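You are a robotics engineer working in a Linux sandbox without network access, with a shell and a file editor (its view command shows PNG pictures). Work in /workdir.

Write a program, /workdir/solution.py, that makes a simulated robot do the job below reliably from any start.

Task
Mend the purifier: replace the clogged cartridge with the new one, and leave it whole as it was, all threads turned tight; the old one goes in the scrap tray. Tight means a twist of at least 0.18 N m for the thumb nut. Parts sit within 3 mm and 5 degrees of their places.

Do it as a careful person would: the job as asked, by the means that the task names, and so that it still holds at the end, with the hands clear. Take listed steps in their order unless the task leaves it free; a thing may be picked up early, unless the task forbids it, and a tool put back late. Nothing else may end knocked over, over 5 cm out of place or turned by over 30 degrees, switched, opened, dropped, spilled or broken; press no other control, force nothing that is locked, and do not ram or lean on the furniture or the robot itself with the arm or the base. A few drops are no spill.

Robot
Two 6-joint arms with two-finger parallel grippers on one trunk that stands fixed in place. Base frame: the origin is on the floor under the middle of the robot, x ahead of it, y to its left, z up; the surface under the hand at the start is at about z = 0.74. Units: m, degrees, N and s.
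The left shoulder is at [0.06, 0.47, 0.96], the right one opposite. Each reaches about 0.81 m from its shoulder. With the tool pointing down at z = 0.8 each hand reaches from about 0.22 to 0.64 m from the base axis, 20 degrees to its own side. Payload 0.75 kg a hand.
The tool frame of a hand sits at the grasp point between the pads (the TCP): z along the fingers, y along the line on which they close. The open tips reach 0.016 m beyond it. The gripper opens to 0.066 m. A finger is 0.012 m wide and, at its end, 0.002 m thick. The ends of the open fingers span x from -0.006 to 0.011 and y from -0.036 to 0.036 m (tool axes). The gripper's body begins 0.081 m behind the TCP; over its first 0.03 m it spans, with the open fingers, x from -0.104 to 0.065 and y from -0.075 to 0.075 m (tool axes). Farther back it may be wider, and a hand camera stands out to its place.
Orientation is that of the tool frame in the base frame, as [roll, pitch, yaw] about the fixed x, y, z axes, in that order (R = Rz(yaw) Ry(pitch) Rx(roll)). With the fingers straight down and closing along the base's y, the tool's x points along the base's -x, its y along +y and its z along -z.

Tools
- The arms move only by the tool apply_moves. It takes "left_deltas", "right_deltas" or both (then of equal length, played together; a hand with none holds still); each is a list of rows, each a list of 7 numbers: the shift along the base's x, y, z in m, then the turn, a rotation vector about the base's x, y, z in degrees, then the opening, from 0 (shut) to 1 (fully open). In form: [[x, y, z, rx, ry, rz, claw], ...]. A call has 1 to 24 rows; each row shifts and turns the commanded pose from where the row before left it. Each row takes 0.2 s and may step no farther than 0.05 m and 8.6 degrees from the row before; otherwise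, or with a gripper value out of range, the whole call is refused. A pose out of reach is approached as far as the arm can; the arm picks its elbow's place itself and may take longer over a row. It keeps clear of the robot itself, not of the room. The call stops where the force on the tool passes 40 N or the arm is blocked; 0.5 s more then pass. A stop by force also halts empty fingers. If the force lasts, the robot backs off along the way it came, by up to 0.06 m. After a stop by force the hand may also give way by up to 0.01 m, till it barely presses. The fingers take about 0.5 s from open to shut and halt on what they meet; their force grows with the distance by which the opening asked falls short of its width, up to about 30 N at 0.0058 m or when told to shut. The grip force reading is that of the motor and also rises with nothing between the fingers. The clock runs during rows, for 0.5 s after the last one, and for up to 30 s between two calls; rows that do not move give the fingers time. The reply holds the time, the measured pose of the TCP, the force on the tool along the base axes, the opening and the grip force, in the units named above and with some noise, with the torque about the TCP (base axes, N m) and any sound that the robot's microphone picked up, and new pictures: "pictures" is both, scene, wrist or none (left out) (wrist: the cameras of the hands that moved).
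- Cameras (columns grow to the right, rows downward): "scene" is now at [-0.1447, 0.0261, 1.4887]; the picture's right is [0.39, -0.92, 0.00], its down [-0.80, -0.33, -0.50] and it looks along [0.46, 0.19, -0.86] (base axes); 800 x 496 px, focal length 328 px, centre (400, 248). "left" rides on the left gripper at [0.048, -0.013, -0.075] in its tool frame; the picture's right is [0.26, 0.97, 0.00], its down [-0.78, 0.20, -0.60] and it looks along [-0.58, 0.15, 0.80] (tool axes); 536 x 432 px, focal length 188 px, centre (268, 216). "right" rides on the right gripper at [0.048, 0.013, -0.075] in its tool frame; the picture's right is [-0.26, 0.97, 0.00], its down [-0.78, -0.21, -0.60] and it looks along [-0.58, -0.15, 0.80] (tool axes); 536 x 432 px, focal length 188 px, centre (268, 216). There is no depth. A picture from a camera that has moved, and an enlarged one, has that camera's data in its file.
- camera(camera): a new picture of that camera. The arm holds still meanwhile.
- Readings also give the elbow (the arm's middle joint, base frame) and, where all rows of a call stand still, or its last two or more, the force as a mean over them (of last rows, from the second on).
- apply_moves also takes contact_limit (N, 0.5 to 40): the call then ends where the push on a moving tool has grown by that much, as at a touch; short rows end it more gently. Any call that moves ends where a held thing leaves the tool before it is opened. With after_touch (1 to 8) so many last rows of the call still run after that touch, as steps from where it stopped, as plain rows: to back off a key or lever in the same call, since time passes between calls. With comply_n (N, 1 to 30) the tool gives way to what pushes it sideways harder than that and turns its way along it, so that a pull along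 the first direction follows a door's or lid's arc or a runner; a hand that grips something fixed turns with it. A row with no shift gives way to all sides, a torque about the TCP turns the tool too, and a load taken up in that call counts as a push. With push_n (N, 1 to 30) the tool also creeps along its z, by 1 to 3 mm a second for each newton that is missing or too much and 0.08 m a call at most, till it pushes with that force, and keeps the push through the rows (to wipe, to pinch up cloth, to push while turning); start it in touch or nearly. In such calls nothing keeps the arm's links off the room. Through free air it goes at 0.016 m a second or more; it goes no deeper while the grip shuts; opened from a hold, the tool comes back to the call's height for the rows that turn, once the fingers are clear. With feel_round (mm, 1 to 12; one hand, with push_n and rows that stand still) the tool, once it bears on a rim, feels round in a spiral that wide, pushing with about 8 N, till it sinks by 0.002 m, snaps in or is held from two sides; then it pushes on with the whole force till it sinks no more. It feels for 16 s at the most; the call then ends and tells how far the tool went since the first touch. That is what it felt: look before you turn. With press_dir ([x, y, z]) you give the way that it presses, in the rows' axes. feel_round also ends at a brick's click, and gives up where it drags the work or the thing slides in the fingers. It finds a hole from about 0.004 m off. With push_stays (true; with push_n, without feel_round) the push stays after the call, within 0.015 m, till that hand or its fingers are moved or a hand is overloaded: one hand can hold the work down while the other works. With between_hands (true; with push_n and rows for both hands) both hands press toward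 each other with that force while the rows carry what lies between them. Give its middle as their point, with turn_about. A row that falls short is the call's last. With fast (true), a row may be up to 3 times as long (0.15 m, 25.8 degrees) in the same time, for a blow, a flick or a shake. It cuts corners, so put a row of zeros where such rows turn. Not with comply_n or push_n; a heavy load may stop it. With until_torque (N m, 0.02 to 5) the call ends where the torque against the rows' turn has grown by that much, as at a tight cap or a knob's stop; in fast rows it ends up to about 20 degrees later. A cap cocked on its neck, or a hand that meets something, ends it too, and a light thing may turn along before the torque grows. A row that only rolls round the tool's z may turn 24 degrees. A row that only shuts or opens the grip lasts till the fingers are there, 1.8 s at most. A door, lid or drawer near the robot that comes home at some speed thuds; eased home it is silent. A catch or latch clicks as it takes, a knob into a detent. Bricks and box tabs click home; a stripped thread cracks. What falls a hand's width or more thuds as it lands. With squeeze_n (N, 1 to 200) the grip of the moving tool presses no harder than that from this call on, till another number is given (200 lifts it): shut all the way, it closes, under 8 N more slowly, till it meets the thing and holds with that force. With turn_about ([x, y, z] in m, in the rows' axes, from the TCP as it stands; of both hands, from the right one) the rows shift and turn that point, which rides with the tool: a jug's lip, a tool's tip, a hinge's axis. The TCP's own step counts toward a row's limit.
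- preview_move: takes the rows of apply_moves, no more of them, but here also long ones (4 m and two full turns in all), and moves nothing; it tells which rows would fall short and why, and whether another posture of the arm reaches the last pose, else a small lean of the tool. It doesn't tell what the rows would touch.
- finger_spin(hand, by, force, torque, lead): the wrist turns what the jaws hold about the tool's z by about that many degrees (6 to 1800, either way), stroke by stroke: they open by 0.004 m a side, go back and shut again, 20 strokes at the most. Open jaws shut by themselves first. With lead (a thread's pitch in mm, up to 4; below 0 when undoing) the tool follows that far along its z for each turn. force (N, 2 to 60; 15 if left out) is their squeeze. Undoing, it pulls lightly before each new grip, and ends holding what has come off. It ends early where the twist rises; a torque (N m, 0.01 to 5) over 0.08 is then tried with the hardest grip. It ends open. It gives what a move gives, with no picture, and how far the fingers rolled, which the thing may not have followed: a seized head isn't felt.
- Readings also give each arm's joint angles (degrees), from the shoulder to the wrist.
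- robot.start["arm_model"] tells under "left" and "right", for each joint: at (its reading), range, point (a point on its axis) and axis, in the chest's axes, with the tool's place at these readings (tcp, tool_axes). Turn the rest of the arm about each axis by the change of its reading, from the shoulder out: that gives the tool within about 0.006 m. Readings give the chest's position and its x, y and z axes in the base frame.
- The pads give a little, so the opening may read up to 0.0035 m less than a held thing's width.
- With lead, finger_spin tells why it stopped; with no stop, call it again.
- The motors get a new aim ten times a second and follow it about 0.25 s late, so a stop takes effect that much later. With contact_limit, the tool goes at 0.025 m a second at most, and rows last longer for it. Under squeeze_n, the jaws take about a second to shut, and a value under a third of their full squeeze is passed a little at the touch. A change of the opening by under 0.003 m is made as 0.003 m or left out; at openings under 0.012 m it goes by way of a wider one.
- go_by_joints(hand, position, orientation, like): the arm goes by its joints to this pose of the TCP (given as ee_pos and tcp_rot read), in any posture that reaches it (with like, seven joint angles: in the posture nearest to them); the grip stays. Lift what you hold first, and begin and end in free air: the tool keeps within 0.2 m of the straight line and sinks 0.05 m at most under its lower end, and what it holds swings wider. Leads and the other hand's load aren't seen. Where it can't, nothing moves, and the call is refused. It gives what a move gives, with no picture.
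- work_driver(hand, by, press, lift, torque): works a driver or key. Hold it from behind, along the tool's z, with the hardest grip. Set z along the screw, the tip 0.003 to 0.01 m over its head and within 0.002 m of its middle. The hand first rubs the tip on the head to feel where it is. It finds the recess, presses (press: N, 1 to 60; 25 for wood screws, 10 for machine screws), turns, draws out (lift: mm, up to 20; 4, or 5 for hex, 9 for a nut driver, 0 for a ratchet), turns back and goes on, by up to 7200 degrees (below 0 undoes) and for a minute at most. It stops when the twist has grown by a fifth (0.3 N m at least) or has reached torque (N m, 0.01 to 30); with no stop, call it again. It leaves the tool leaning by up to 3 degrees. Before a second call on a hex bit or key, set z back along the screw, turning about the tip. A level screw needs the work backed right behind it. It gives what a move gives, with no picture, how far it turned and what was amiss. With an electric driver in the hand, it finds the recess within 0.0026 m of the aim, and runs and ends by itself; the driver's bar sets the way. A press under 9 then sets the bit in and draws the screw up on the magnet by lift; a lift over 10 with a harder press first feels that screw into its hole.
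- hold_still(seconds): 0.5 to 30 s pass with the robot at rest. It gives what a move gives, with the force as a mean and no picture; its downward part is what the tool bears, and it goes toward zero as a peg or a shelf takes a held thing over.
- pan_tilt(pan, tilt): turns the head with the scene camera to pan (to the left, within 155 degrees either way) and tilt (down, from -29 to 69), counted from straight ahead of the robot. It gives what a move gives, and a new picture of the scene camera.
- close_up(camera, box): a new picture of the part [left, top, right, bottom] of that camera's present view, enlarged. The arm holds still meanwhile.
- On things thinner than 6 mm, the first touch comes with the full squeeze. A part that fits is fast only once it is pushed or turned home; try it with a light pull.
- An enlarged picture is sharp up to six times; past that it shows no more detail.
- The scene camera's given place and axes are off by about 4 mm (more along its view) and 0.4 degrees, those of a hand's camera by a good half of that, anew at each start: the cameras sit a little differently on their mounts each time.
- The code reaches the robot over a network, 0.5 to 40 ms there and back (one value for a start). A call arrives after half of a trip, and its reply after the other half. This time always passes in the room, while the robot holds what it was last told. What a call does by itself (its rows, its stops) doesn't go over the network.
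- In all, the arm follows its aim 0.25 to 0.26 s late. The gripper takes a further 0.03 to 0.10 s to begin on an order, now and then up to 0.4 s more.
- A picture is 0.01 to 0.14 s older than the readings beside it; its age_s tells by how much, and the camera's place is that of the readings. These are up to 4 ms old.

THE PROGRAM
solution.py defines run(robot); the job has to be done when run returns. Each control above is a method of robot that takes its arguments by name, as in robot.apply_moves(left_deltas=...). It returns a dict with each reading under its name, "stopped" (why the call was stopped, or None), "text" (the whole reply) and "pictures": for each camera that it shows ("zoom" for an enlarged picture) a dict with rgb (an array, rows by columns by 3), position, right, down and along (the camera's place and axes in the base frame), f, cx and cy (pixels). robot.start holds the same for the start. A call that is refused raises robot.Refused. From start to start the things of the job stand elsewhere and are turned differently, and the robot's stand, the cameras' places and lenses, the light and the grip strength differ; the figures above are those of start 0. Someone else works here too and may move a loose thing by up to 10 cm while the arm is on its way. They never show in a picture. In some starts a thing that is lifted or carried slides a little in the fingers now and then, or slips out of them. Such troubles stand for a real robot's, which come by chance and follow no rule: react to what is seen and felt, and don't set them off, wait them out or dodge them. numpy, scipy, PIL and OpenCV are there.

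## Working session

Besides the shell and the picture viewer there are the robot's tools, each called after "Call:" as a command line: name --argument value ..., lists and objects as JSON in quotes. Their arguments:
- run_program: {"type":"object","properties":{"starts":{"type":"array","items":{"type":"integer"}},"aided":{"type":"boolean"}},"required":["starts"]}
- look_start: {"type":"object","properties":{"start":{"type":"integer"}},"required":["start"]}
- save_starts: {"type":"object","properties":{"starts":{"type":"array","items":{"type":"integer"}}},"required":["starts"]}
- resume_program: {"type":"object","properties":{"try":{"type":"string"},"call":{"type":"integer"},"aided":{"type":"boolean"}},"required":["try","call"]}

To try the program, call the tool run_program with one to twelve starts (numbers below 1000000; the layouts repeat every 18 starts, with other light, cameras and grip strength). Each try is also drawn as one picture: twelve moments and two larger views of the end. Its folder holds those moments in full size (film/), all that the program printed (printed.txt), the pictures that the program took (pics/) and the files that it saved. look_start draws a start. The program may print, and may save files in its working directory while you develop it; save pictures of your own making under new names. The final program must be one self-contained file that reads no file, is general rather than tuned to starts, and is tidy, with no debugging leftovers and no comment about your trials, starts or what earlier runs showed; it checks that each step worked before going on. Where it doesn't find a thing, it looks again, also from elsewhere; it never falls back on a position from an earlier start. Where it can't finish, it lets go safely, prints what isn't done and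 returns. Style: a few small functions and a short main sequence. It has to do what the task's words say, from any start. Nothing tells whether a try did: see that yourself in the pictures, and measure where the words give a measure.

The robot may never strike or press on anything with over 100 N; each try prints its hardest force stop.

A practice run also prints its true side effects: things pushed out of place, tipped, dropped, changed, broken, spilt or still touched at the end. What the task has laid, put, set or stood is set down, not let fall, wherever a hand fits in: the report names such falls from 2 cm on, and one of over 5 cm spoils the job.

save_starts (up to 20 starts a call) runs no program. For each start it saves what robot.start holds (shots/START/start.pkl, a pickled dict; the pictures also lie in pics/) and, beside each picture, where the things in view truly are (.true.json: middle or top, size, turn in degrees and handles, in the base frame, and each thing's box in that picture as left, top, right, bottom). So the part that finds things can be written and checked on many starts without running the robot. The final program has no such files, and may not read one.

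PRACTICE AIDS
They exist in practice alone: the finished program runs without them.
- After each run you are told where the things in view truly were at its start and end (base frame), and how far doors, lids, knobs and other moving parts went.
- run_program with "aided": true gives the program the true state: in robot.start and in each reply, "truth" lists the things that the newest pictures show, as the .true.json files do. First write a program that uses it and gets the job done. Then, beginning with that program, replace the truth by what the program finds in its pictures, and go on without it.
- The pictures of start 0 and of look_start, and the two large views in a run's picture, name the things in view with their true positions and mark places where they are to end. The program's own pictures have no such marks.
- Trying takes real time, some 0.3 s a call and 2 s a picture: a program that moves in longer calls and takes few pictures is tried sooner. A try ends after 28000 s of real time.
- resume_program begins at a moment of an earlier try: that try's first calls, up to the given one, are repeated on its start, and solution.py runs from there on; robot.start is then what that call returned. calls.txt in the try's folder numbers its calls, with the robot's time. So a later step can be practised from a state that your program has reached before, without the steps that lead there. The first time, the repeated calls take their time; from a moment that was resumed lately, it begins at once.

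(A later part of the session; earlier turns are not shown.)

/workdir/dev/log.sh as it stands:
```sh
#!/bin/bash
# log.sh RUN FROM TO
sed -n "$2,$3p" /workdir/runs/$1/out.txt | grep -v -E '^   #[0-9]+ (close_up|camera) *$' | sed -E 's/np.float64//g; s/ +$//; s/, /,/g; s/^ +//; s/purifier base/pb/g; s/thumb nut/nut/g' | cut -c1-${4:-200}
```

View /tmp/a.png

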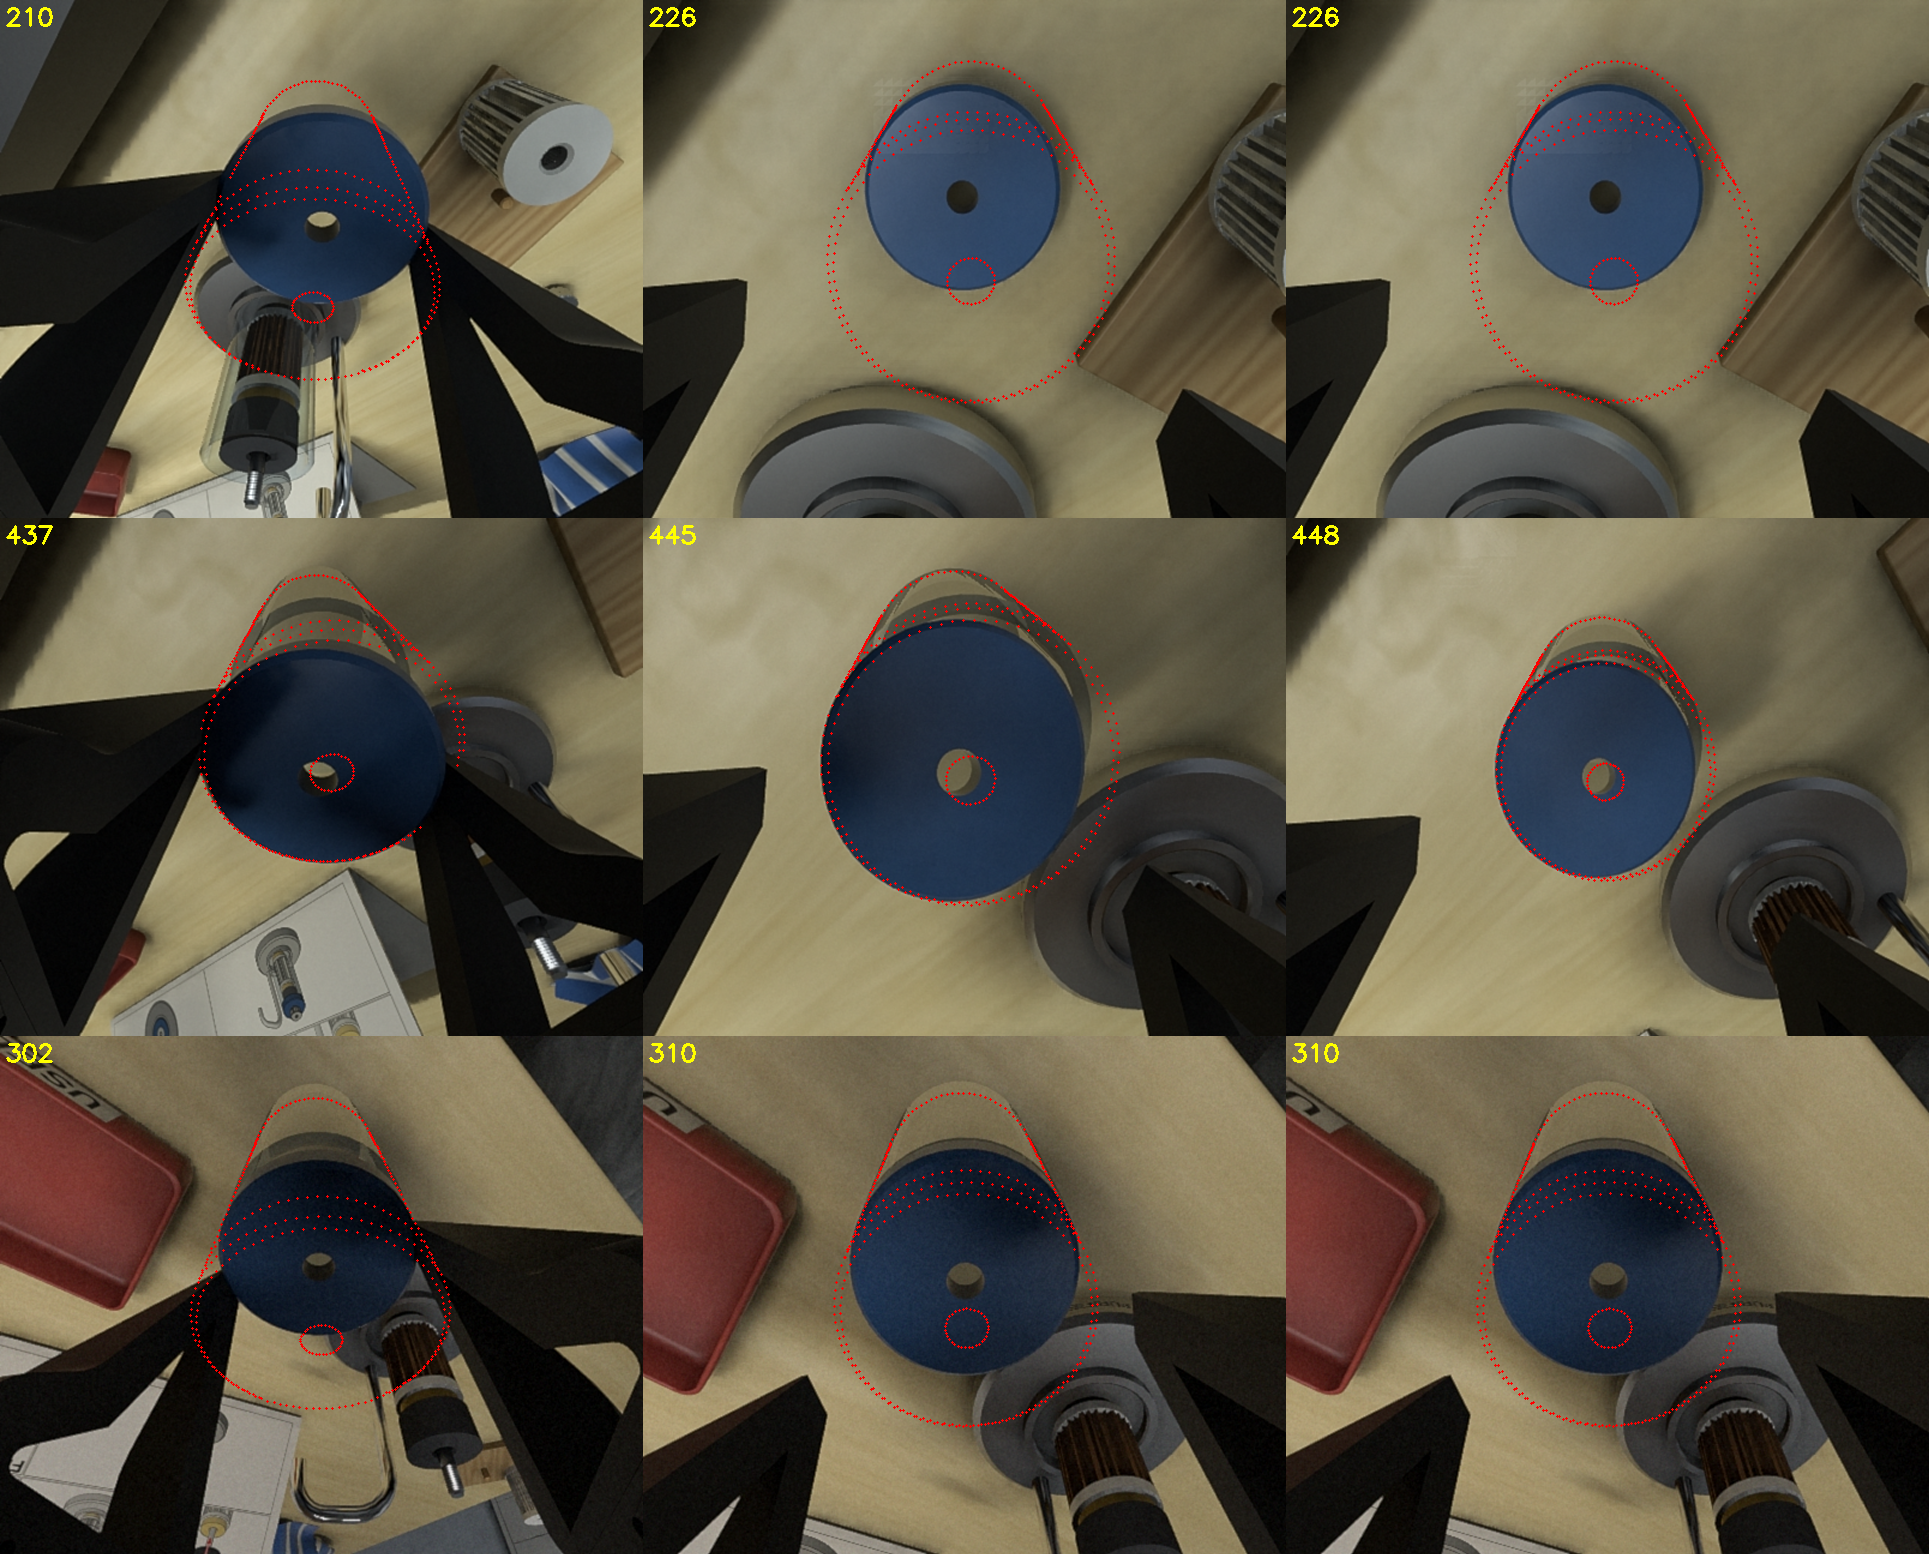

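```bash
cd /workdir; grep -E "^(!!|< find|> (pick|make_way|stand_up))" runs/028_start172/out.txt | tail -32 | cut -c1-200; dev/log.sh 028_start172 440 472 170
```

```text
!! Mishap: the thumb nut slipped out of the fingers
< find (array([0.588 , 0.1534, 0.7555]), array([-0.6668,  0.7452, -0.0001]), False, [('thumb nut', [0.477, 0.129, 0.887], -61.0, 0)])
> stand_up  thumb nut
> make_way  thumb nut
> pick  left thumb nut 
!! Mishap: the thumb nut is not where it was
< find (array([0.5711, 0.148 , 0.7581]), array([-0.7802,  0.6256, -0.0001]), False, [('thumb nut', [0.477, 0.129, 0.887], -61.0, 0)])
> stand_up  thumb nut
> make_way  thumb nut
> pick  left thumb nut 
!! Mishap: no hand fits in where the thumb nut lies
< find (array([ 0.4939, -0.0787,  0.744 ]), array([0.0002, 0.    , 1.    ]), np.True_, [('thumb nut', [0.477, 0.129, 0.887], -61.0, 0)])
> stand_up  thumb nut
> make_way  thumb nut
> pick  left thumb nut 
!! Mishap: no hand fits in where the thumb nut lies
< find (array([0.5851, 0.1616, 0.7541]), array([-0.8014,  0.5982,  0.0015]), False, [('thumb nut', [0.477, 0.129, 0.887], -61.0, 0)])
> stand_up  thumb nut
> make_way  thumb nut
> pick  left thumb nut 
!! Mishap: the thumb nut is not where it was
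< find (array([0.5712, 0.1484, 0.7556]), array([-0.7829,  0.6222,  0.0005]), False, [('thumb nut', [0.477, 0.129, 0.887], -61.0, 0)])
> stand_up  thumb nut
> make_way  thumb nut
> pick  left thumb nut 
!! Mishap: no hand fits in where the thumb nut lies
< find (array([0.5804, 0.1572, 0.7563]), array([-0.761 ,  0.6487, -0.0001]), False, [('thumb nut', [0.477, 0.129, 0.887], -61.0, 0)])
> stand_up  thumb nut
> make_way  thumb nut
> pick  left thumb nut 
!! Mishap: the thumb nut is not where it was
!! Not done: nut; shuttle
fit@213 q=0.49 moved=[-4.1,6.4,-7.5] at=[600.9,161.4,-1.5] axis=[0.1,-0.1,1000.0]
fit@213 q=0.54 moved=[-11.8,3.3,0.4] at=[585.7,158.3,13.9] axis=[989.1,-147.1,-0.0]
fit@213 q=0.50 moved=[-12.1,2.1,1.2] at=[586.4,153.3,14.7] axis=[959.1,282.9,-0.1]
fit@213 q=0.45 moved=[-9.8,0.7,0.4] at=[591.4,149.2,13.9] axis=[357.7,933.8,-0.1]
fit@213 q=0.50 moved=[-8.2,3.3,-0.8] at=[596.8,150.8,12.7] axis=[-235.8,971.8,-0.2]
fit@213 q=0.64 moved=[-16.8,-8.5,0.8] at=[592.0,140.0,14.3] axis=[-661.8,749.7,-0.0]
fit@213 q=0.71 moved=[-24.3,-4.1,-0.9] at=[587.2,147.1,12.6] axis=[-666.9,745.2,0.2]
fit@213 q=0.53 moved=[-7.7,3.1,0.9] at=[604.8,158.1,14.4] axis=[-970.2,-242.3,0.2]
fit@213 q=0.53 moved=[-6.4,1.8,-0.6] at=[605.1,160.6,12.9] axis=[-928.0,-372.6,-0.0]
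fit@213 q=0.48 moved=[-12.4,-1.4,-1.2] at=[596.3,160.1,12.3] axis=[-599.5,-800.4,0.1]
fit@213 q=0.47 moved=[-9.2,7.4,-2.9] at=[595.8,169.9,10.6] axis=[146.6,-989.2,0.3]
fit@213 q=0.66 moved=[-29.0,-1.9,1.7] at=[572.3,159.5,15.2] axis=[648.7,-761.0,-0.3]
fit@213 q=0.58 moved=[-19.9,-3.2,-2.5] at=[578.6,155.6,11.0] axis=[719.4,-694.6,0.2]
#216 t=275.7 r p=[352.9,-49.3,309.3] F=[2.8,5.1,3.5] Mz=-0.01 j4=39.2 j7=2.8 w=0.0661 {'position': [0.3523030727717551,-0.042043649680999384,1.0593951217812563],'like': [
#217 t=277.8 r p=[427.3,-41.5,187.7] F=[-5.1,-7.7,-1.6] Mz=0.02 j4=38.4 j7=2.6 w=0.0661
fit@218 q=0.51 moved=[0.8,6.3,2.0] at=[588.0,153.4,15.5] axis=[-666.8,745.2,-0.1]
< find (array([0.588 ,0.1534,0.7555]),array([-0.6668, 0.7452,-0.0001]),False,[('nut',[0.477,0.129,0.887],-61.0,0)])
> stand_up  nut
> make_way  nut
> free_spot  left nut
< free_spot (array([0.52,0.37,0.74]),(0.0))
> pick  left nut
#219 t=281.1 r p=[427.7,-41.3,186.5] F=[3.7,4.9,1.5] Mz=-0.01 j4=38.4 j7=2.6 w=0.0661 {'position': [0.4291189456606249,-0.031306052923519845,0.9394178650139011],'like': [
#220 t=284.5 r p=[279.8,-339.0,325.1] F=[2.9,1.8,0.3] Mz=0.02 j4=109.7 j7=33.4 w=0.0661
#221 t=285.2 l p=[277.0,341.5,323.5] F=[1.8,-0.6,0.6] Mz=0.06 j4=110.7 j7=32.2 w=0.0427 {'squeeze_n': 200}
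#222 t=286.0 l p=[276.7,341.7,324.5] F=[2.2,-0.6,0.3] Mz=-0.02 j4=110.7 j7=32.2 w=0.0427 {'position': [0.2756745435348845,0.34097370434698343,1.0694884735547265],'like': 
#223 t=289.4 l p=[570.1,167.1,180.0] F=[-6.8,3.9,-2.2] Mz=-0.02 j4=38.4 j7=-16.7 w=0.0427
#224 t=290.9 l p=[579.9,162.6,126.8] F=[0.8,-0.8,1.8] Mz=0.02 j4=40.2 j7=-17.1 w=0.0427
fit@225 q=0.07 moved=[-25.7,-25.1,-0.4] at=[562.3,128.3,15.1] axis=[-680.6,732.7,-0.1]
!! Mishap: the nut is not where it was
> back_off  left
```

View /workdir/runs/028_start172/film.png

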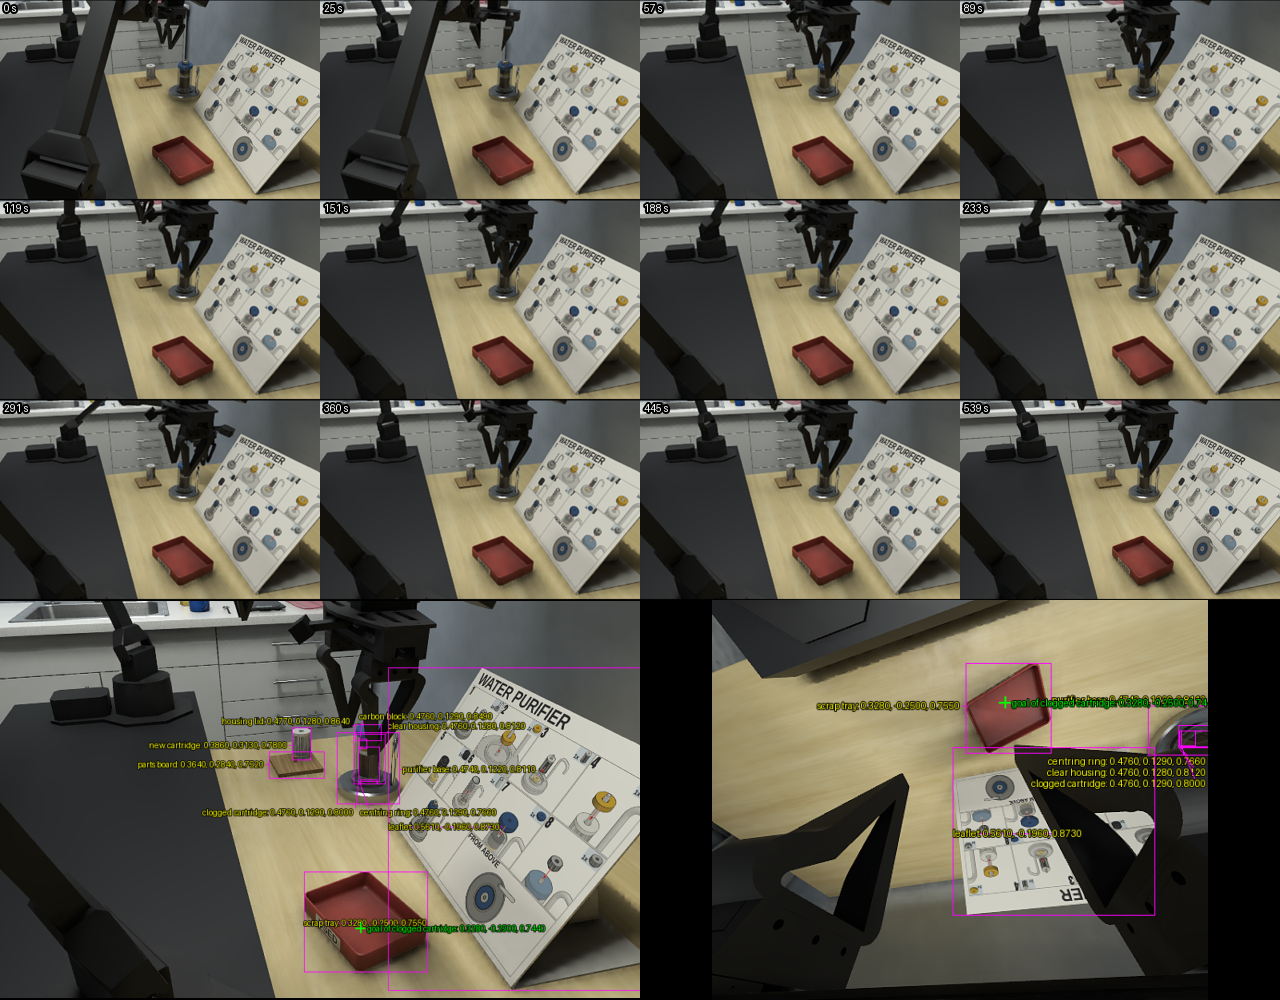

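```bash
cd /workdir && wc -l part1.py part2.py part3.py harness.py && cat part1.py
```

```text
  274 part1.py
  321 part2.py
  872 part3.py
   82 harness.py
 1549 total
"""Replace the clogged cartridge of a water purifier, guided by the hand cameras."""
import copy
import itertools
from functools import partial

import cv2
import numpy as np
from scipy import ndimage
from scipy.optimize import least_squares
from scipy.spatial import ConvexHull
from scipy.spatial.transform import Rotation

UP = np.array([0.0, 0.0, 1.0])
JOINTS = [0, 1, 3, 4, 5, 6]
FRICTION = np.radians([0.05, 0.74, 0.28, 0.02, 0.11, 0.1])
SAG = np.radians([0.0, -1.0, -0.45, 0.0, -0.05, 0.0])
TOUCH = 6.0
OPEN = 0.066
TABLE = 0.74
ROD = 0.142


class Trouble(Exception):
    """A step did not work."""


def unit(v):
    return v / np.linalg.norm(v, axis=-1, keepdims=True)


def best(options):
    """The option with the highest first entry."""
    return max(options, key=lambda option: option[0])


def turn(rotvec):
    return Rotation.from_rotvec(rotvec).as_matrix()


def rotvec(R):
    return Rotation.from_matrix(R).as_rotvec()


def align(a, b):
    """The least turn that brings direction a onto direction b."""
    normal = np.cross(a, b)
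    return turn(unit(normal + 1e-12) * np.arctan2(np.linalg.norm(normal), a @ b))


def shift(before, after):
    """The row that takes one pose to another."""
    return np.r_[after[0] - before[0], np.degrees(rotvec(after[1] @ before[1].T))]


def heading_of(v):
    return np.arctan2(v[1], v[0])


def tool_axes(heading, lean=0.0):
    """Fingers down, camera behind them as seen along the heading, tips leaning forward."""
    return Rotation.from_euler("yz", [-lean, heading]).as_matrix() @ np.diag([-1.0, 1.0, -1.0])


class Arm:
    """One arm, moved in true coordinates: its readings plus calibrated joint offsets."""

    def __init__(self, robot, side):
        self.robot, self.side = robot, side
        self.sign = 1 if side == "left" else -1
        model, chest = robot.start["arm_model"][side], np.array(robot.start["chest position"])
        self.axes = unit(np.array(model["axis"])[JOINTS])
        self.points = np.array(model["point"])[JOINTS] + chest
        self.home = np.radians(model["at"])[JOINTS]
        self.limits = np.radians(model["range"])[JOINTS]
        self.home_pose = np.array(model["tcp"]) + chest, turn(rotvec(np.array(model["tool_axes"]).T))
        self.points[5], self.axes[5] = self.home_pose[0], -self.sign * self.home_pose[1][:, 2]
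        self.offsets, self.claw, self.load = np.zeros(6), 1.0, None
        self.note(robot.start)
        self.aim, self.sag, self.adrift = self.read + SAG, SAG, True
        p, R = self.fk(self.read)[:2]
        picture = robot.start["pictures"][side]
        self.eye = (picture["position"] - p) @ R
        self.eye_axes = turn(rotvec(R.T @ np.stack([picture["right"], picture["down"], picture["along"]], 1)))

    def fk(self, q):
        """Tool position, tool axes and Jacobian at these joint angles."""
        R, t, axes, points = np.eye(3), np.zeros(3), [], []
        for axis, point, r in zip(self.axes, self.points, turn(self.axes * (q - self.home)[:, None])):
            axes.append(R @ axis)
            points.append(R @ point + t)
            R, t = R @ r, t + R @ (point - r @ point)
        p = R @ self.home_pose[0] + t
        return p, R @ self.home_pose[1], np.r_[np.cross(axes, p - np.array(points)).T, np.transpose(axes)]

    def ik(self, p, R, q):
        for _ in range(40):
            here, axes, J = self.fk(q)
            step = np.linalg.solve(J.T @ J + 2e-5 * np.eye(6), J.T @ np.r_[p - here, rotvec(R @ axes.T)])
            q = q + step / max(1.0, np.abs(step).max() / 0.3)
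            q[2] = max(q[2], np.radians(6))
            if np.abs(step).max() < 1e-5:
                break
        return q

    def note(self, reply):
        self.reply, self.width = reply, reply[self.side + "_width"]
        self.support, self.torque = reply[self.side + "_wrist_force"][2], reply[self.side + "_moment"][2]
        R = Rotation.from_euler("xyz", reply[self.side + "_tcp_rot"], degrees=True).as_matrix()
        self.read = self.ik(np.array(reply[self.side + "_ee_pos"]), R,
                            np.radians(reply[self.side + "_joint angles"])[JOINTS])

    @property
    def pose(self):
        return self.fk(self.read + self.offsets)[:2]

    def bearing(self, p):
        return heading_of(p - self.points[1])

    def spare_reach(self, p, R):
        """How much farther the wrist could go before the elbow is too straight to steer well."""
        return 0.59 - np.linalg.norm(p - 0.2 * R[..., 2] - self.points[1], axis=-1)

    def solve(self, p, R):
        """Joint angles for this pose, with the wrist unflipped and its roll in range."""
        q = np.array([-self.sign * self.bearing(p - 0.2 * R[:, 2]), 0.3, 1.4, 1.6 * (R[2, 2] > -0.5), 1.4, 0.0])
        axes = self.fk(q)[1]
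        q[5] = -self.sign * np.arctan2(R[:, 0] @ axes[:, 1], R[:, 0] @ axes[:, 0])
        q = self.ik(p, R, q)
        q[5] = (q[5] + np.pi) % (2 * np.pi) - np.pi
        return q

    def meets_body(self, p, R):
        """Whether the robot's own body is in the way of coming down to this pose."""
        low, axes = self.fk(self.solve(p, R) - self.offsets + self.sag)[:2]
        rows = [[*shift(self.fk(self.aim), (low + UP * 0.17, axes)), self.claw], [0, 0, -0.174, 0, 0, 0, self.claw]]
        return "robot's body" in self.robot.preview_move(**{self.side + "_deltas": np.array(rows).tolist()})["text"]

    def move(self, p, R, step=0.035, touch=False, **options):
        """Go in a straight line, leading each joint by its friction so that none hangs back."""
        start = q = self.read
        p0, swing = self.pose[0], self.solve(p, R) - self.offsets - start
        axes = [self.fk(start + self.offsets + share * swing)[1] for share in np.linspace(0, 1, 9)]
        turned = 8 * max(np.linalg.norm(rotvec(a @ b.T)) for a, b in zip(axes, axes[1:]))
        count = int(np.ceil(max(np.linalg.norm(p - p0) / step, turned / 0.11, 1)))
        lag, rows, aim = self.aim - self.sag - q, [], self.fk(self.aim)
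        for share in np.arange(1, count + 1) / count:
            axes = self.fk(start + self.offsets + share * swing)[1]
            new = self.ik(p0 + share * (p - p0), axes, q + self.offsets) - self.offsets
            way = np.sign(new - q) * (np.abs(new - q) * count > 6e-4)
            lag = np.where(way == 0, 0.8 * np.clip(lag, -FRICTION, FRICTION), way * FRICTION)
            q, before, aim = new, aim, self.fk(new + lag + self.sag)
            row = shift(before, aim)
            parts = int(max(np.linalg.norm(row[:3]) / 0.049, np.linalg.norm(row[3:]) / 8.5)) + 1
            rows += [[*row / parts, self.claw]] * parts
        self.aim = q + lag + self.sag
        rest = [[0, 0, 0, 0, 0, 0, self.claw]] * (1 + 2 * int(np.abs(swing).max() / count > 0.025))
        if self.play(rows + rest, **options) and not touch:
            self.learn(way * (way * (self.read - start) > 0.002))
        return not self.reply["stopped"]

    def learn(self, way):
        """After a move through free air, put down to sag whatever friction does not explain."""
        seen = self.aim - self.sag - self.read
        if self.support < TOUCH and not self.adrift:
            self.sag = self.sag + 0.5 * (seen - np.where(way == 0, np.clip(seen, -FRICTION, FRICTION), way * FRICTION))

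    def anchor(self):
        """The motors' aim wanders, and a stop loses it: give them a new one where the arm stands."""
        p, R = self.fk(self.read + SAG)[:2]
        self.note(self.robot.go_by_joints(
            hand=self.side, position=p.tolist(), like=self.reply[self.side + "_joint angles"],
            orientation=Rotation.from_matrix(R).as_euler("xyz", degrees=True).tolist()))
        self.aim, self.sag, self.adrift = self.ik(p, R, self.read), SAG, False

    def trim(self, goal, point, level=False):
        """Bring this point of the tool over the goal, or also to its level, with the joints that have the least play."""
        for count in range(8):
            p, R, J = self.fk(self.read + self.offsets)
            error = goal - p - R @ point
            if np.linalg.norm(error * [1, 1, level]) > 0.025:
                raise Trouble(f"the {self.side} arm does not get to its place")
            rising = level and abs(error[2]) > 0.0012 and (error[2] > 0 or self.support < TOUCH)
            if not rising and (count > 2 or np.linalg.norm(error[:2]) < 0.0006):
                break
            levers = (J[:3].T + np.cross(J[3:].T, R @ point)) * np.outer([1, 0, rising, 0, 1, 0], [1, 1, rising])
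            change, start = error @ np.linalg.pinv(levers), self.read
            way = np.sign(change) * (np.abs(change) * np.linalg.norm(levers, axis=1) > 0.00025)
            before = self.fk(self.aim)
            self.aim = np.where(way == 0, self.aim, start + change + way * FRICTION + self.sag)
            self.play([[*shift(before, self.fk(self.aim)), self.claw], [0] * 6 + [self.claw]])
            self.learn(way * (way * (self.read - start) > 0))

    @property
    def twist(self):
        """The wrist's roll in degrees, anticlockwise as seen from behind the hand."""
        return self.sign * np.degrees(self.read[5])

    def roll(self, degrees, step=23.0, **options):
        """Turn the last joint alone."""
        count = int(abs(degrees) / step) + 1
        row = [0, 0, 0, *(-self.fk(self.aim)[1][:, 2] * degrees / count), self.claw]
        self.aim = self.aim + np.radians([0, 0, 0, 0, 0, self.sign * degrees])
        return self.play([row] * count, **options)

    def play(self, rows, **options):
        """Run these rows; false if they were stopped."""
        for first in range(0, len(rows), 24):
            some = np.array(rows[first:first + 24], float).tolist()
            self.note(self.robot.apply_moves(**{self.side + "_deltas": some}, **options))
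            if self.reply["stopped"] or "out of reach" in self.reply["text"]:
                self.aim, self.adrift = self.read + self.sag, True
            if self.lost_load:
                raise Trouble(f"the {self.load.name} slipped out of the fingers")
            if self.reply["stopped"]:
                return False
        return True

    @property
    def lost_load(self):
        return self.load is not None and self.width < self.load.width - 0.006

    def grip(self, width):
        self.claw = float(np.clip(width / OPEN, 0, 1))
        self.play([[0, 0, 0, 0, 0, 0, self.claw]], squeeze_n=200)

    def release(self, width):
        """Stop pressing, then open the fingers."""
        self.move(*self.pose, touch=True)
        self.grip(width)

    def look(self, at=None, around=0.0):
        """A picture of the hand camera, enlarged on these points and what is around them if there are any."""
        if at is None:
            return View(self, self.robot.camera(camera=self.side)["pictures"][self.side])
        whole = self.robot.start["pictures"][self.side]
        p, R = self.pose
        seen = (np.atleast_2d(at) - p - R @ self.eye) @ R @ self.eye_axes
        scale = whole["f"] / np.maximum(seen[:, 2:], 0.02)
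        uv = seen[:, :2] * scale + [whole["cx"], whole["cy"]]
        low, high = (uv - around * scale).min(0), (uv + around * scale).max(0)
        size = np.array(whole["rgb"].shape[1::-1])
        half = size / 2 * np.clip(1.25 * ((high - low) / size).max(), 0.25, 0.8)
        middle = np.clip((low + high) / 2, half, size - half)
        box = np.r_[middle - half, middle + half].round().astype(int).tolist()
        return View(self, self.robot.close_up(camera=self.side, box=box)["pictures"]["zoom"])

    def travel(self, p, R):
        """Rise above all that stands on the table, go across and come down to this pose."""
        here, axes = self.pose
        height = TABLE + 0.165 + (max(self.load.in_hand[0][2], 0.018) if self.load else 0.018)
        if np.linalg.norm((p - here)[:2]) > 0.015 or np.linalg.norm(rotvec(R @ axes.T)) > 0.45:
            if here[2] < height - 0.005:
                self.go(self.within_reach(np.r_[here[:2], height], axes), axes)
            self.anchor()
            if p[2] < height - 0.005:
                self.go(self.within_reach(np.r_[p[:2], height], R), R)
        self.go(p, R)
        if self.adrift:
            self.anchor()

    def within_reach(self, p, R):
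        inward = unit((self.points[1] - p) * [1, 1, 0])
        while self.spare_reach(p, R) < 0:
            p = p + 0.002 * inward
        return p

    def go(self, p, R, **options):
        if not self.move(p, R, **options):
            raise Trouble(f"the {self.side} arm was stopped: {self.reply['stopped']}")

    def withdraw(self):
        rest = np.array([0.28, 0.34 * self.sign, 1.06])
        if self.adrift or np.linalg.norm(self.pose[0] - rest) > 0.03:
            self.travel(rest, tool_axes(0))
```

```bash
cd /workdir && cat part2.py
```

```text
class View:
    """A hand camera's picture, with the camera's calibrated place."""

    def __init__(self, arm, picture):
        self.arm, self.read, self.width, self.rgb = arm, arm.read, arm.width, picture["rgb"]
        self.f, self.centre = picture["f"], np.array([picture["cx"], picture["cy"]]) - 0.5
        self.place()
        self.find_edges()

    def find_edges(self):
        self.log = np.log(cv2.GaussianBlur(self.rgb.astype(np.float32), (0, 0), 1.0) + 15)
        self.slopes = [cv2.Sobel(self.log, -1, *order) / 8 for order in ((1, 0), (0, 1))]

    def coarse(self, X, size):
        """This view, shrunk so that a pixel spans at least this size at X."""
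        shrink, view = min((X - self.eye) @ self.axes[:, 2] / self.f / size, 1.0), copy.copy(self)
        view.rgb = cv2.resize(self.rgb, None, fx=max(shrink, 0.05), fy=max(shrink, 0.05), interpolation=cv2.INTER_AREA)
        view.f, view.centre = self.f * shrink, (self.centre + 0.5) * shrink - 0.5
        view.find_edges()
        return view

    def place(self):
        self.tcp, self.tool = self.arm.fk(self.read + self.arm.offsets)[:2]
        self.eye, self.axes = self.tcp + self.tool @ self.arm.eye, self.tool @ self.arm.eye_axes

    def pixel(self, X):
        seen = (X - self.eye) @ self.axes
        return seen[..., :2] / np.maximum(seen[..., 2:], 1e-3) * self.f + self.centre

    def sample(self, image, uv):
        uv = uv.astype(np.float32)
        return cv2.remap(image, uv[..., 0], uv[..., 1], cv2.INTER_LINEAR)

    def edge(self, uv, normal):
        """Colour change across an edge, for rows of pixels with one normal to a row."""
        gx, gy = (self.sample(slope, uv) for slope in self.slopes)
        return np.linalg.norm(gx * normal[:, None, :1] + gy * normal[:, None, 1:], axis=-1)

    def shows(self, X):
        """Which points lie in the picture and not behind a finger."""
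        uv = self.pixel(X)
        shown = np.all((uv > 3) & (uv < np.array(self.rgb.shape[1::-1]) - 4), axis=-1)
        for side in (1, -1):
            start, end = (((P - self.tcp) @ self.tool) * [1, side, 1] - [0, self.width / 2, 0] for P in (X, self.eye))
            a, b = (P @ FINGER_PLANES[:, :3].T + FINGER_PLANES[:, 3] - 0.0008 for P in (start, end))
            share = a / (a - b + 1e-12)
            enter = np.where(a > b, share, 0).max(-1).clip(0)
            leave = np.where(a < b, share, 1).min(-1)
            shown &= enter >= leave
        return shown


FINGER = np.array([(8.7, 0, 16), (-1, 0, 16), (8.7, 2.6, 16), (-1, 2.6, 16), (-26, 6, -50), (-26, 30, -50),
                   (22, 6, -45), (22, 29, -45), (33, 6, -55), (33, 30, -55), (-26, 6, -74), (22, 6, -72),
                   (-26, 34, -74), (22, 34, -72)]) / 1000
FINGER_PLANES = ConvexHull(FINGER).equations


class Shape:
    """A round thing: solid cylinders (radius, foot, top) and the rims (radius, height) that show as edges."""

    def __init__(self, solids, rims, sides=()):
        self.solids, self.rims, self.sides = (
            np.reshape(rows, (-1, size)) / 1000 for rows, size in ((solids, 3), (rims, 2), (sides, 3)))

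    def under(self, other, height):
        """This shape with another one set on it at that height."""
        return Shape(*(1000 * np.r_[mine, its + height * (np.arange(its.shape[1]) > 0)] for mine, its in
                       ((self.solids, other.solids), (self.rims, other.rims), (self.sides, other.sides))))

    def hides(self, P, eye):
        d = eye - P
        hidden = np.zeros(len(P), bool)
        for radius, foot, top in self.solids:
            t0, t1 = np.sort([(foot + 2e-4 - P[:, 2]) / d[:, 2], (top - 2e-4 - P[:, 2]) / d[:, 2]], 0).clip(0, 1)
            t = np.clip(-(P * d)[:, :2].sum(1) / (d * d)[:, :2].sum(1), t0, t1)
            hidden |= (t1 > t0) & (np.linalg.norm((P + t[:, None] * d)[:, :2], axis=1) < radius - 2e-4)
        return hidden

    def outline(self, eye):
        """Points and directions of the edges that show from this eye, in the thing's own axes."""
        P, T = [], []
        for radius, height in self.rims:
            a = np.linspace(0, 2 * np.pi, int(24 + radius * 2500), endpoint=False)
            P.append(np.c_[radius * np.cos(a), radius * np.sin(a), 0 * a + height])
            T.append(np.c_[-np.sin(a), np.cos(a), 0 * a])
        for radius, foot, top in self.sides:
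            z = np.arange(foot + 0.001, top, 0.003)
            for a in heading_of(eye) + np.array([1, -1]) * np.arccos(min(1, radius / np.hypot(*eye[:2]))):
                P.append(np.c_[0 * z + radius * np.cos(a), 0 * z + radius * np.sin(a), z])
                T.append(np.tile(UP, (len(z), 1)))
        P, T = np.concatenate(P), np.concatenate(T)
        keep = ~self.hides(P, eye)
        return P[keep], T[keep]


def trace(view, shape, p, R, cover=None):
    """The shape's visible edge points at this pose, their pixels and their normals in the picture."""
    P, T = shape.outline((view.eye - p) @ R)
    X, T = P @ R.T + p, T @ R.T
    keep = view.shows(X)
    if cover:
        keep &= ~cover[0].hides((X - cover[1]) @ cover[2], (view.eye - cover[1]) @ cover[2])
    return with_normals(view, X[keep], T[keep])


def with_normals(view, X, T):
    uv = view.pixel(X)
    along = unit(view.pixel(X + 1e-4 * T) - uv + 1e-12)
    return X, uv, np.c_[-along[:, 1], along[:, 0]]


def pixel_rates(view, X, uv, normal, moves):
    """How fast each edge point crosses its edge in the picture under each of these moves."""
    return np.stack([((view.pixel(X + 1e-5 * move) - uv) * normal).sum(1) / 1e-5 for move in moves], 1)


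def best_shifts(view, X, normal, plane, reach):
    """Scores and shifts along the two axes of this plane that lay these edge points best on real edges."""
    pixels = reach * view.f / ((X.mean(0) - view.eye) @ view.axes[:, 2])
    steps = np.linspace(-reach, reach, 2 * int(min(abs(pixels), 20)) + 3)
    shifts = np.stack(np.meshgrid(steps, steps), -1).reshape(-1, 2) @ plane.T
    strength = view.edge(view.pixel(X[::2, None] + shifts), normal[::2])
    score = (strength / (strength + 0.04)).mean(0).reshape(len(steps), -1)
    score = (score * (score == ndimage.maximum_filter(score, 5))).ravel()
    return [(score[peak], shifts[peak]) for peak in np.argsort(-score)[:3]]


def edge_offsets(view, uv, normal, spread):
    """How far the nearest real edge lies from each point, and how much to trust it."""
    steps = np.arange(-2.5 * spread - 1, 2.5 * spread + 1.1, 0.5)
    strength = view.edge(uv[:, None] + steps[:, None] * normal[:, None], normal)
    a, b, c = strength[:, :-2], strength[:, 1:-1], strength[:, 2:]
    peak = (b > a) & (b >= c)
    offset = np.where(peak, steps[1:-1] + 0.25 * (a - c) / np.minimum(a - 2 * b + c, -1e-9), 0)
    weight = peak * b ** 2 / (b ** 2 + 0.03 ** 2) * np.exp(-0.5 * (offset / spread) ** 2)
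    weight /= np.maximum(weight.sum(1, keepdims=True), 1)
    return (weight * offset).sum(1) / (weight.sum(1) + 1e-9), weight.sum(1)


def refine(view, shape, pose, guess, slack, spreads, cover=None):
    """Pull a pose onto the picture's edges; slack is how far its place and tilt may be from the guess."""
    p, R = pose
    for spread in spreads:
        X, uv, normal = trace(view, shape, p, R, cover)
        if len(X) < 20:
            return 0.0, *guess
        offset, weight = edge_offsets(view, uv, normal, spread)
        J = pixel_rates(view, X, uv, normal, list(np.eye(3)) + [np.cross(axis, X - p) for axis in R.T[:2]])
        gone = np.r_[p - guess[0], (rotvec(R @ guess[1].T) @ R)[:2]]
        A = J.T * weight / spread ** 2 * min(1, 60 / len(X))
        step = np.linalg.solve(A @ J + np.diag(slack ** -2.0), A @ offset - gone / slack ** 2)
        p, R = p + step[:3], turn(R[:, :2] @ step[3:]) @ R
    return weight.mean(), p, R


def spaced(extent, gap):
    """Evenly spaced values from minus to plus this extent, or just zero if it is small against the gap."""
    count = round(extent / gap)
    return np.arange(-count, count + 1) * extent / max(count, 1)


def fit(view, shape, p, R=np.eye(3), reach=0.01, depth=0.003, tilt=0.001, cover=None):
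    """Quality, foot point and axes of a shape that stands within reach of this pose and about at its level."""
    frame = np.eye(3) if view.tool[2, 2] < -0.7 else view.tool
    radius, height = shape.rims.mean(0)
    middle, level = p + R[:, 2] * height, frame[:, 2]
    coarse, fine = view.coarse(middle, max(0.001, reach / 30)), view.coarse(middle, 0.00025)
    slack, drop = np.r_[0.03 + (depth - 0.03) * np.abs(level), tilt * np.ones(2)], (middle - view.eye) @ level
    starts, fits = [(1.0, p, R)], []
    for zoom, *leans in itertools.product(1 + spaced(depth / abs(drop), 0.0018 / radius),
                                          *(spaced(extent, 0.002 / height) for extent in slack[3:])):
        axes = turn(R[:, :2] @ leans) @ R
        foot = view.eye + (middle - view.eye) * zoom - axes[:, 2] * height
        X, _, normal = trace(coarse, shape, foot, axes, cover)
        if len(X) >= 20:
            starts += [(score, foot + way, axes) for score, way in best_shifts(coarse, X, normal, frame[:, :2], reach)]
    for _, *start in sorted(starts, key=lambda start: -start[0])[:5 + len(starts) // 8]:
        start = refine(coarse, shape, start, (p, R), slack, (2, 2, 1.5, 1, 1, 0.7), cover)[1:]
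        fits.append(refine(fine, shape, start, (p, R), slack, (3, 2, 1.5, 1, 1), cover))
    return best([(0.0, p, R)] + fits)


def fit_fingers(view, eye):
    """Quality, place and axes of the camera on the hand that lay the open fingertips' outlines on the picture."""
    lines = [((8.7, 0, 16), (-9.6, 0, 0)), ((-0.9, 0, 16), (-7.8, 2.1, -22)), ((8.7, 2.6, 16), (4.5, 9.3, -22))]
    share, skew = np.linspace(0.08, 0.92, 14)[:, None], np.zeros(3)
    P = np.concatenate([((a + share * d) / 1000 + [0, view.width / 2, 0]) * [1, s, 1] for s in (1, -1) for a, d in lines])
    T = np.repeat([unit(np.multiply(d, [1, s, 1])) for s in (1, -1) for _, d in lines], len(share), 0)
    for spread in (0, 8, 6, 4, 3, 2, 1.5, 1, 1):
        R = view.tool @ turn(-skew)
        X, uv, normal = with_normals(view, (P - eye) @ R.T + view.eye, T @ R.T)
        if spread:
            offset, weight = edge_offsets(view, uv, normal, spread)
            weight = weight * view.edge((uv + offset[:, None] * normal)[:, None], normal)[:, 0].clip(0, 0.1) * 10
        else:
            way = best_shifts(view, X, normal, view.axes[:, :2], 0.009)[0][1]
            offset, weight = ((view.pixel(X + way) - uv) * normal).sum(1), np.ones(len(X))
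        J = -pixel_rates(view, X, uv, normal, list(R.T) + [np.cross(axis, X - view.eye) for axis in R.T])
        stiff = np.repeat([1e5, (400 * (spread or 100)) ** 2], 3)
        step = np.linalg.solve(J.T * weight @ J + np.diag(stiff), J.T * weight @ offset - stiff * np.r_[0, 0, 0, skew])
        eye, skew = eye + step[:3], skew + step[3:]
    return weight.mean(), eye, turn(skew) @ view.tool.T @ view.axes


def calibrate_camera(arm):
    """Find how the camera sits on the hand, with another ground behind the fingers if need be."""
    for p in [arm.pose[0]] + [np.array([0.3, y * arm.sign, 1.06]) for y in (0.2, 0.42)]:
        arm.travel(p, tool_axes(0))
        view = arm.look(p - 0.008 * UP, 0.033)
        quality, *mount = best(fit_fingers(view, arm.eye + arm.eye_axes[:, 2] * depth)
                               for depth in np.linspace(-0.012, 0.012, 9))
        if quality > 0.82:
            arm.eye, arm.eye_axes = mount
            return
    raise Trouble(f"the {arm.side} camera does not show the fingertips clearly")


def calibrate_joints(arm, sights):
    """Find the joint offsets under which all these sights show one upright purifier on the table."""
    seen = [(view.read, (p + 0.13 * R[:, 2] - view.tcp) @ view.tool, R[:, 2] @ view.tool) for view, p, R in sights]

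    def misfit(x):
        errors = [x[:6] / np.radians([1.0, 1.0, 1.0, 3.0, 3.0, 2.0]), [(x[8] - TABLE) / 0.003]]
        for read, top, axis in seen:
            p, R = arm.fk(read + x[:6])[:2]
            errors += [(p + R @ top - x[6:] - 0.13 * UP) / 0.0004, (R @ axis)[:2] / 0.002]
        return np.concatenate(errors)

    x = least_squares(misfit, np.r_[arm.offsets, sights[0][1]], loss="soft_l1", x_scale=0.01).x
    arm.offsets = x[:6]
    for view, _, _ in sights:
        view.place()
    return x[6:]


CLOSED = [(62, 0, 18.3), (58.3, 0, 22), (29, 22, 130.5), (27.5, 130, 132), (14, 137, 147)]
FOOT = Shape(CLOSED, [(62, 18.3), (58.3, 22)])
HEAD = Shape(CLOSED, [(29, 122), (29, 130.5), (4.1, 147)], [(29, 122, 130.5)])
WHOLE = FOOT.under(HEAD, 0)
ARC = np.linspace(0, np.pi, 17)
SPOUT = np.r_[[(14.5, 46, z) for z in range(30, 105, 10)],
              np.c_[43.5 - 29 * np.cos(ARC), 46 + 0 * ARC, 111 + 26.5 * np.sin(ARC)]] / 1000


def fit_whole(view, near):
    """The closed purifier as seen through a camera whose tilt is not known yet."""
    foot, axes = fit(view, FOOT, near, reach=0.06, depth=0.02, tilt=0.05)[1:]
    head = fit(view, HEAD, foot, axes, reach=0.015, depth=0.01)[1] + 0.13 * axes[:, 2]
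    pose = foot, align(UP, head - foot)
    return refine(view, WHOLE, pose, pose, np.array([0.02, 0.02, 0.02, 0.1, 0.1]), (5, 4, 3, 3, 2, 2, 1.5, 1, 1, 1))


def find_spout(views, foot):
    """The spout's path from the purifier's foot: the turn at which edges run along it rather than across."""
    def score(path):
        X, T, total = path + foot, unit(np.gradient(path, axis=0)), 0.0
        for view in views:
            keep = view.shows(X) & ~WHOLE.hides(path, view.eye - foot)
            if keep.any():
                _, uv, normal = with_normals(view, X[keep], T[keep])
                half = 0.004 * view.f / ((X[keep] - view.eye) @ view.axes[:, 2:])
                band = uv[:, None] + normal[:, None] * (half * np.linspace(-1, 1, 13))[..., None]
                along = (view.edge(band, normal) - view.edge(band, normal[:, ::-1] * [1, -1])).mean(1)
                total += (along / (np.abs(along) + 0.05)).sum()
        return total

    return max((SPOUT @ turn(UP * yaw).T for yaw in np.radians(np.arange(0, 360, 3))), key=score)


CELL = 0.005
GRID = np.stack(np.meshgrid(np.arange(0.15, 0.7, CELL), np.arange(-0.6, 0.6, CELL), [TABLE], indexing="ij"), -1)[:, :, 0]


def cell_at(point):
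    return tuple(np.round((point - GRID[0, 0])[:2] / CELL).astype(int))


def from_above(view, height=0.0):
    """Which cells show at this height, and how much redder, bluer and lighter than the table they are."""
    X = GRID + UP * height
    shown = view.shows(X)
    red, green, blue = np.moveaxis(view.sample(view.log, view.pixel(X)), -1, 0)
    tint = np.stack([red - green, blue - green, green])
    if not shown.any():
        return shown, *tint
    wood = shown & (tint[1] <= np.percentile(tint[1][shown], 45))
    return shown, *(tint - np.median(tint[:, wood], axis=1)[:, None, None])


def blur(values, shown, size):
    total, weight = (ndimage.gaussian_filter(1.0 * field, size / CELL) for field in (values * shown, shown))
    return total / (weight + 1e-3)


def patches(view, radius, height):
    """Points of the table over which something of about this size stands out, the clearest first."""
    shown, red, blue, light = from_above(view, height)
    odd = ((np.abs(blue) > 0.14) | (light < -0.7)) & (red < 0.25)
    score = (blur(odd, shown, 0.5 * radius) - blur(odd, shown, 1.5 * radius)) * shown
    peaks = (score == ndimage.maximum_filter(score, 7)) & (score > 0.2)
    return GRID[peaks][np.argsort(-score[peaks])]


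def room_on_table(views):
    """For each cell, how far the bare table reaches around it."""
    bare = np.zeros(GRID.shape[:2], bool)
    for view in views:
        shown, red, blue, light = from_above(view)
        bare |= shown & (blur(red, shown, 0.005) < 0.05) & (np.abs(blur(blue, shown, 0.004)) < 0.12) & (light > -0.6)
    return ndimage.distance_transform_edt(np.pad(ndimage.binary_opening(bare), 1))[1:-1, 1:-1] * CELL


def tray_middle(view):
    """The middle of the red tray's floor, and how much of the tray shows around it."""
    shown, red, _, _ = from_above(view, 0.02)
    inside = ndimage.distance_transform_edt(ndimage.binary_closing(shown & (red > 0.25))) * CELL
    cell = np.unravel_index(ndimage.gaussian_filter(inside, 2).argmax(), inside.shape)
    return GRID[cell] + UP * 0.004, inside[cell]
```

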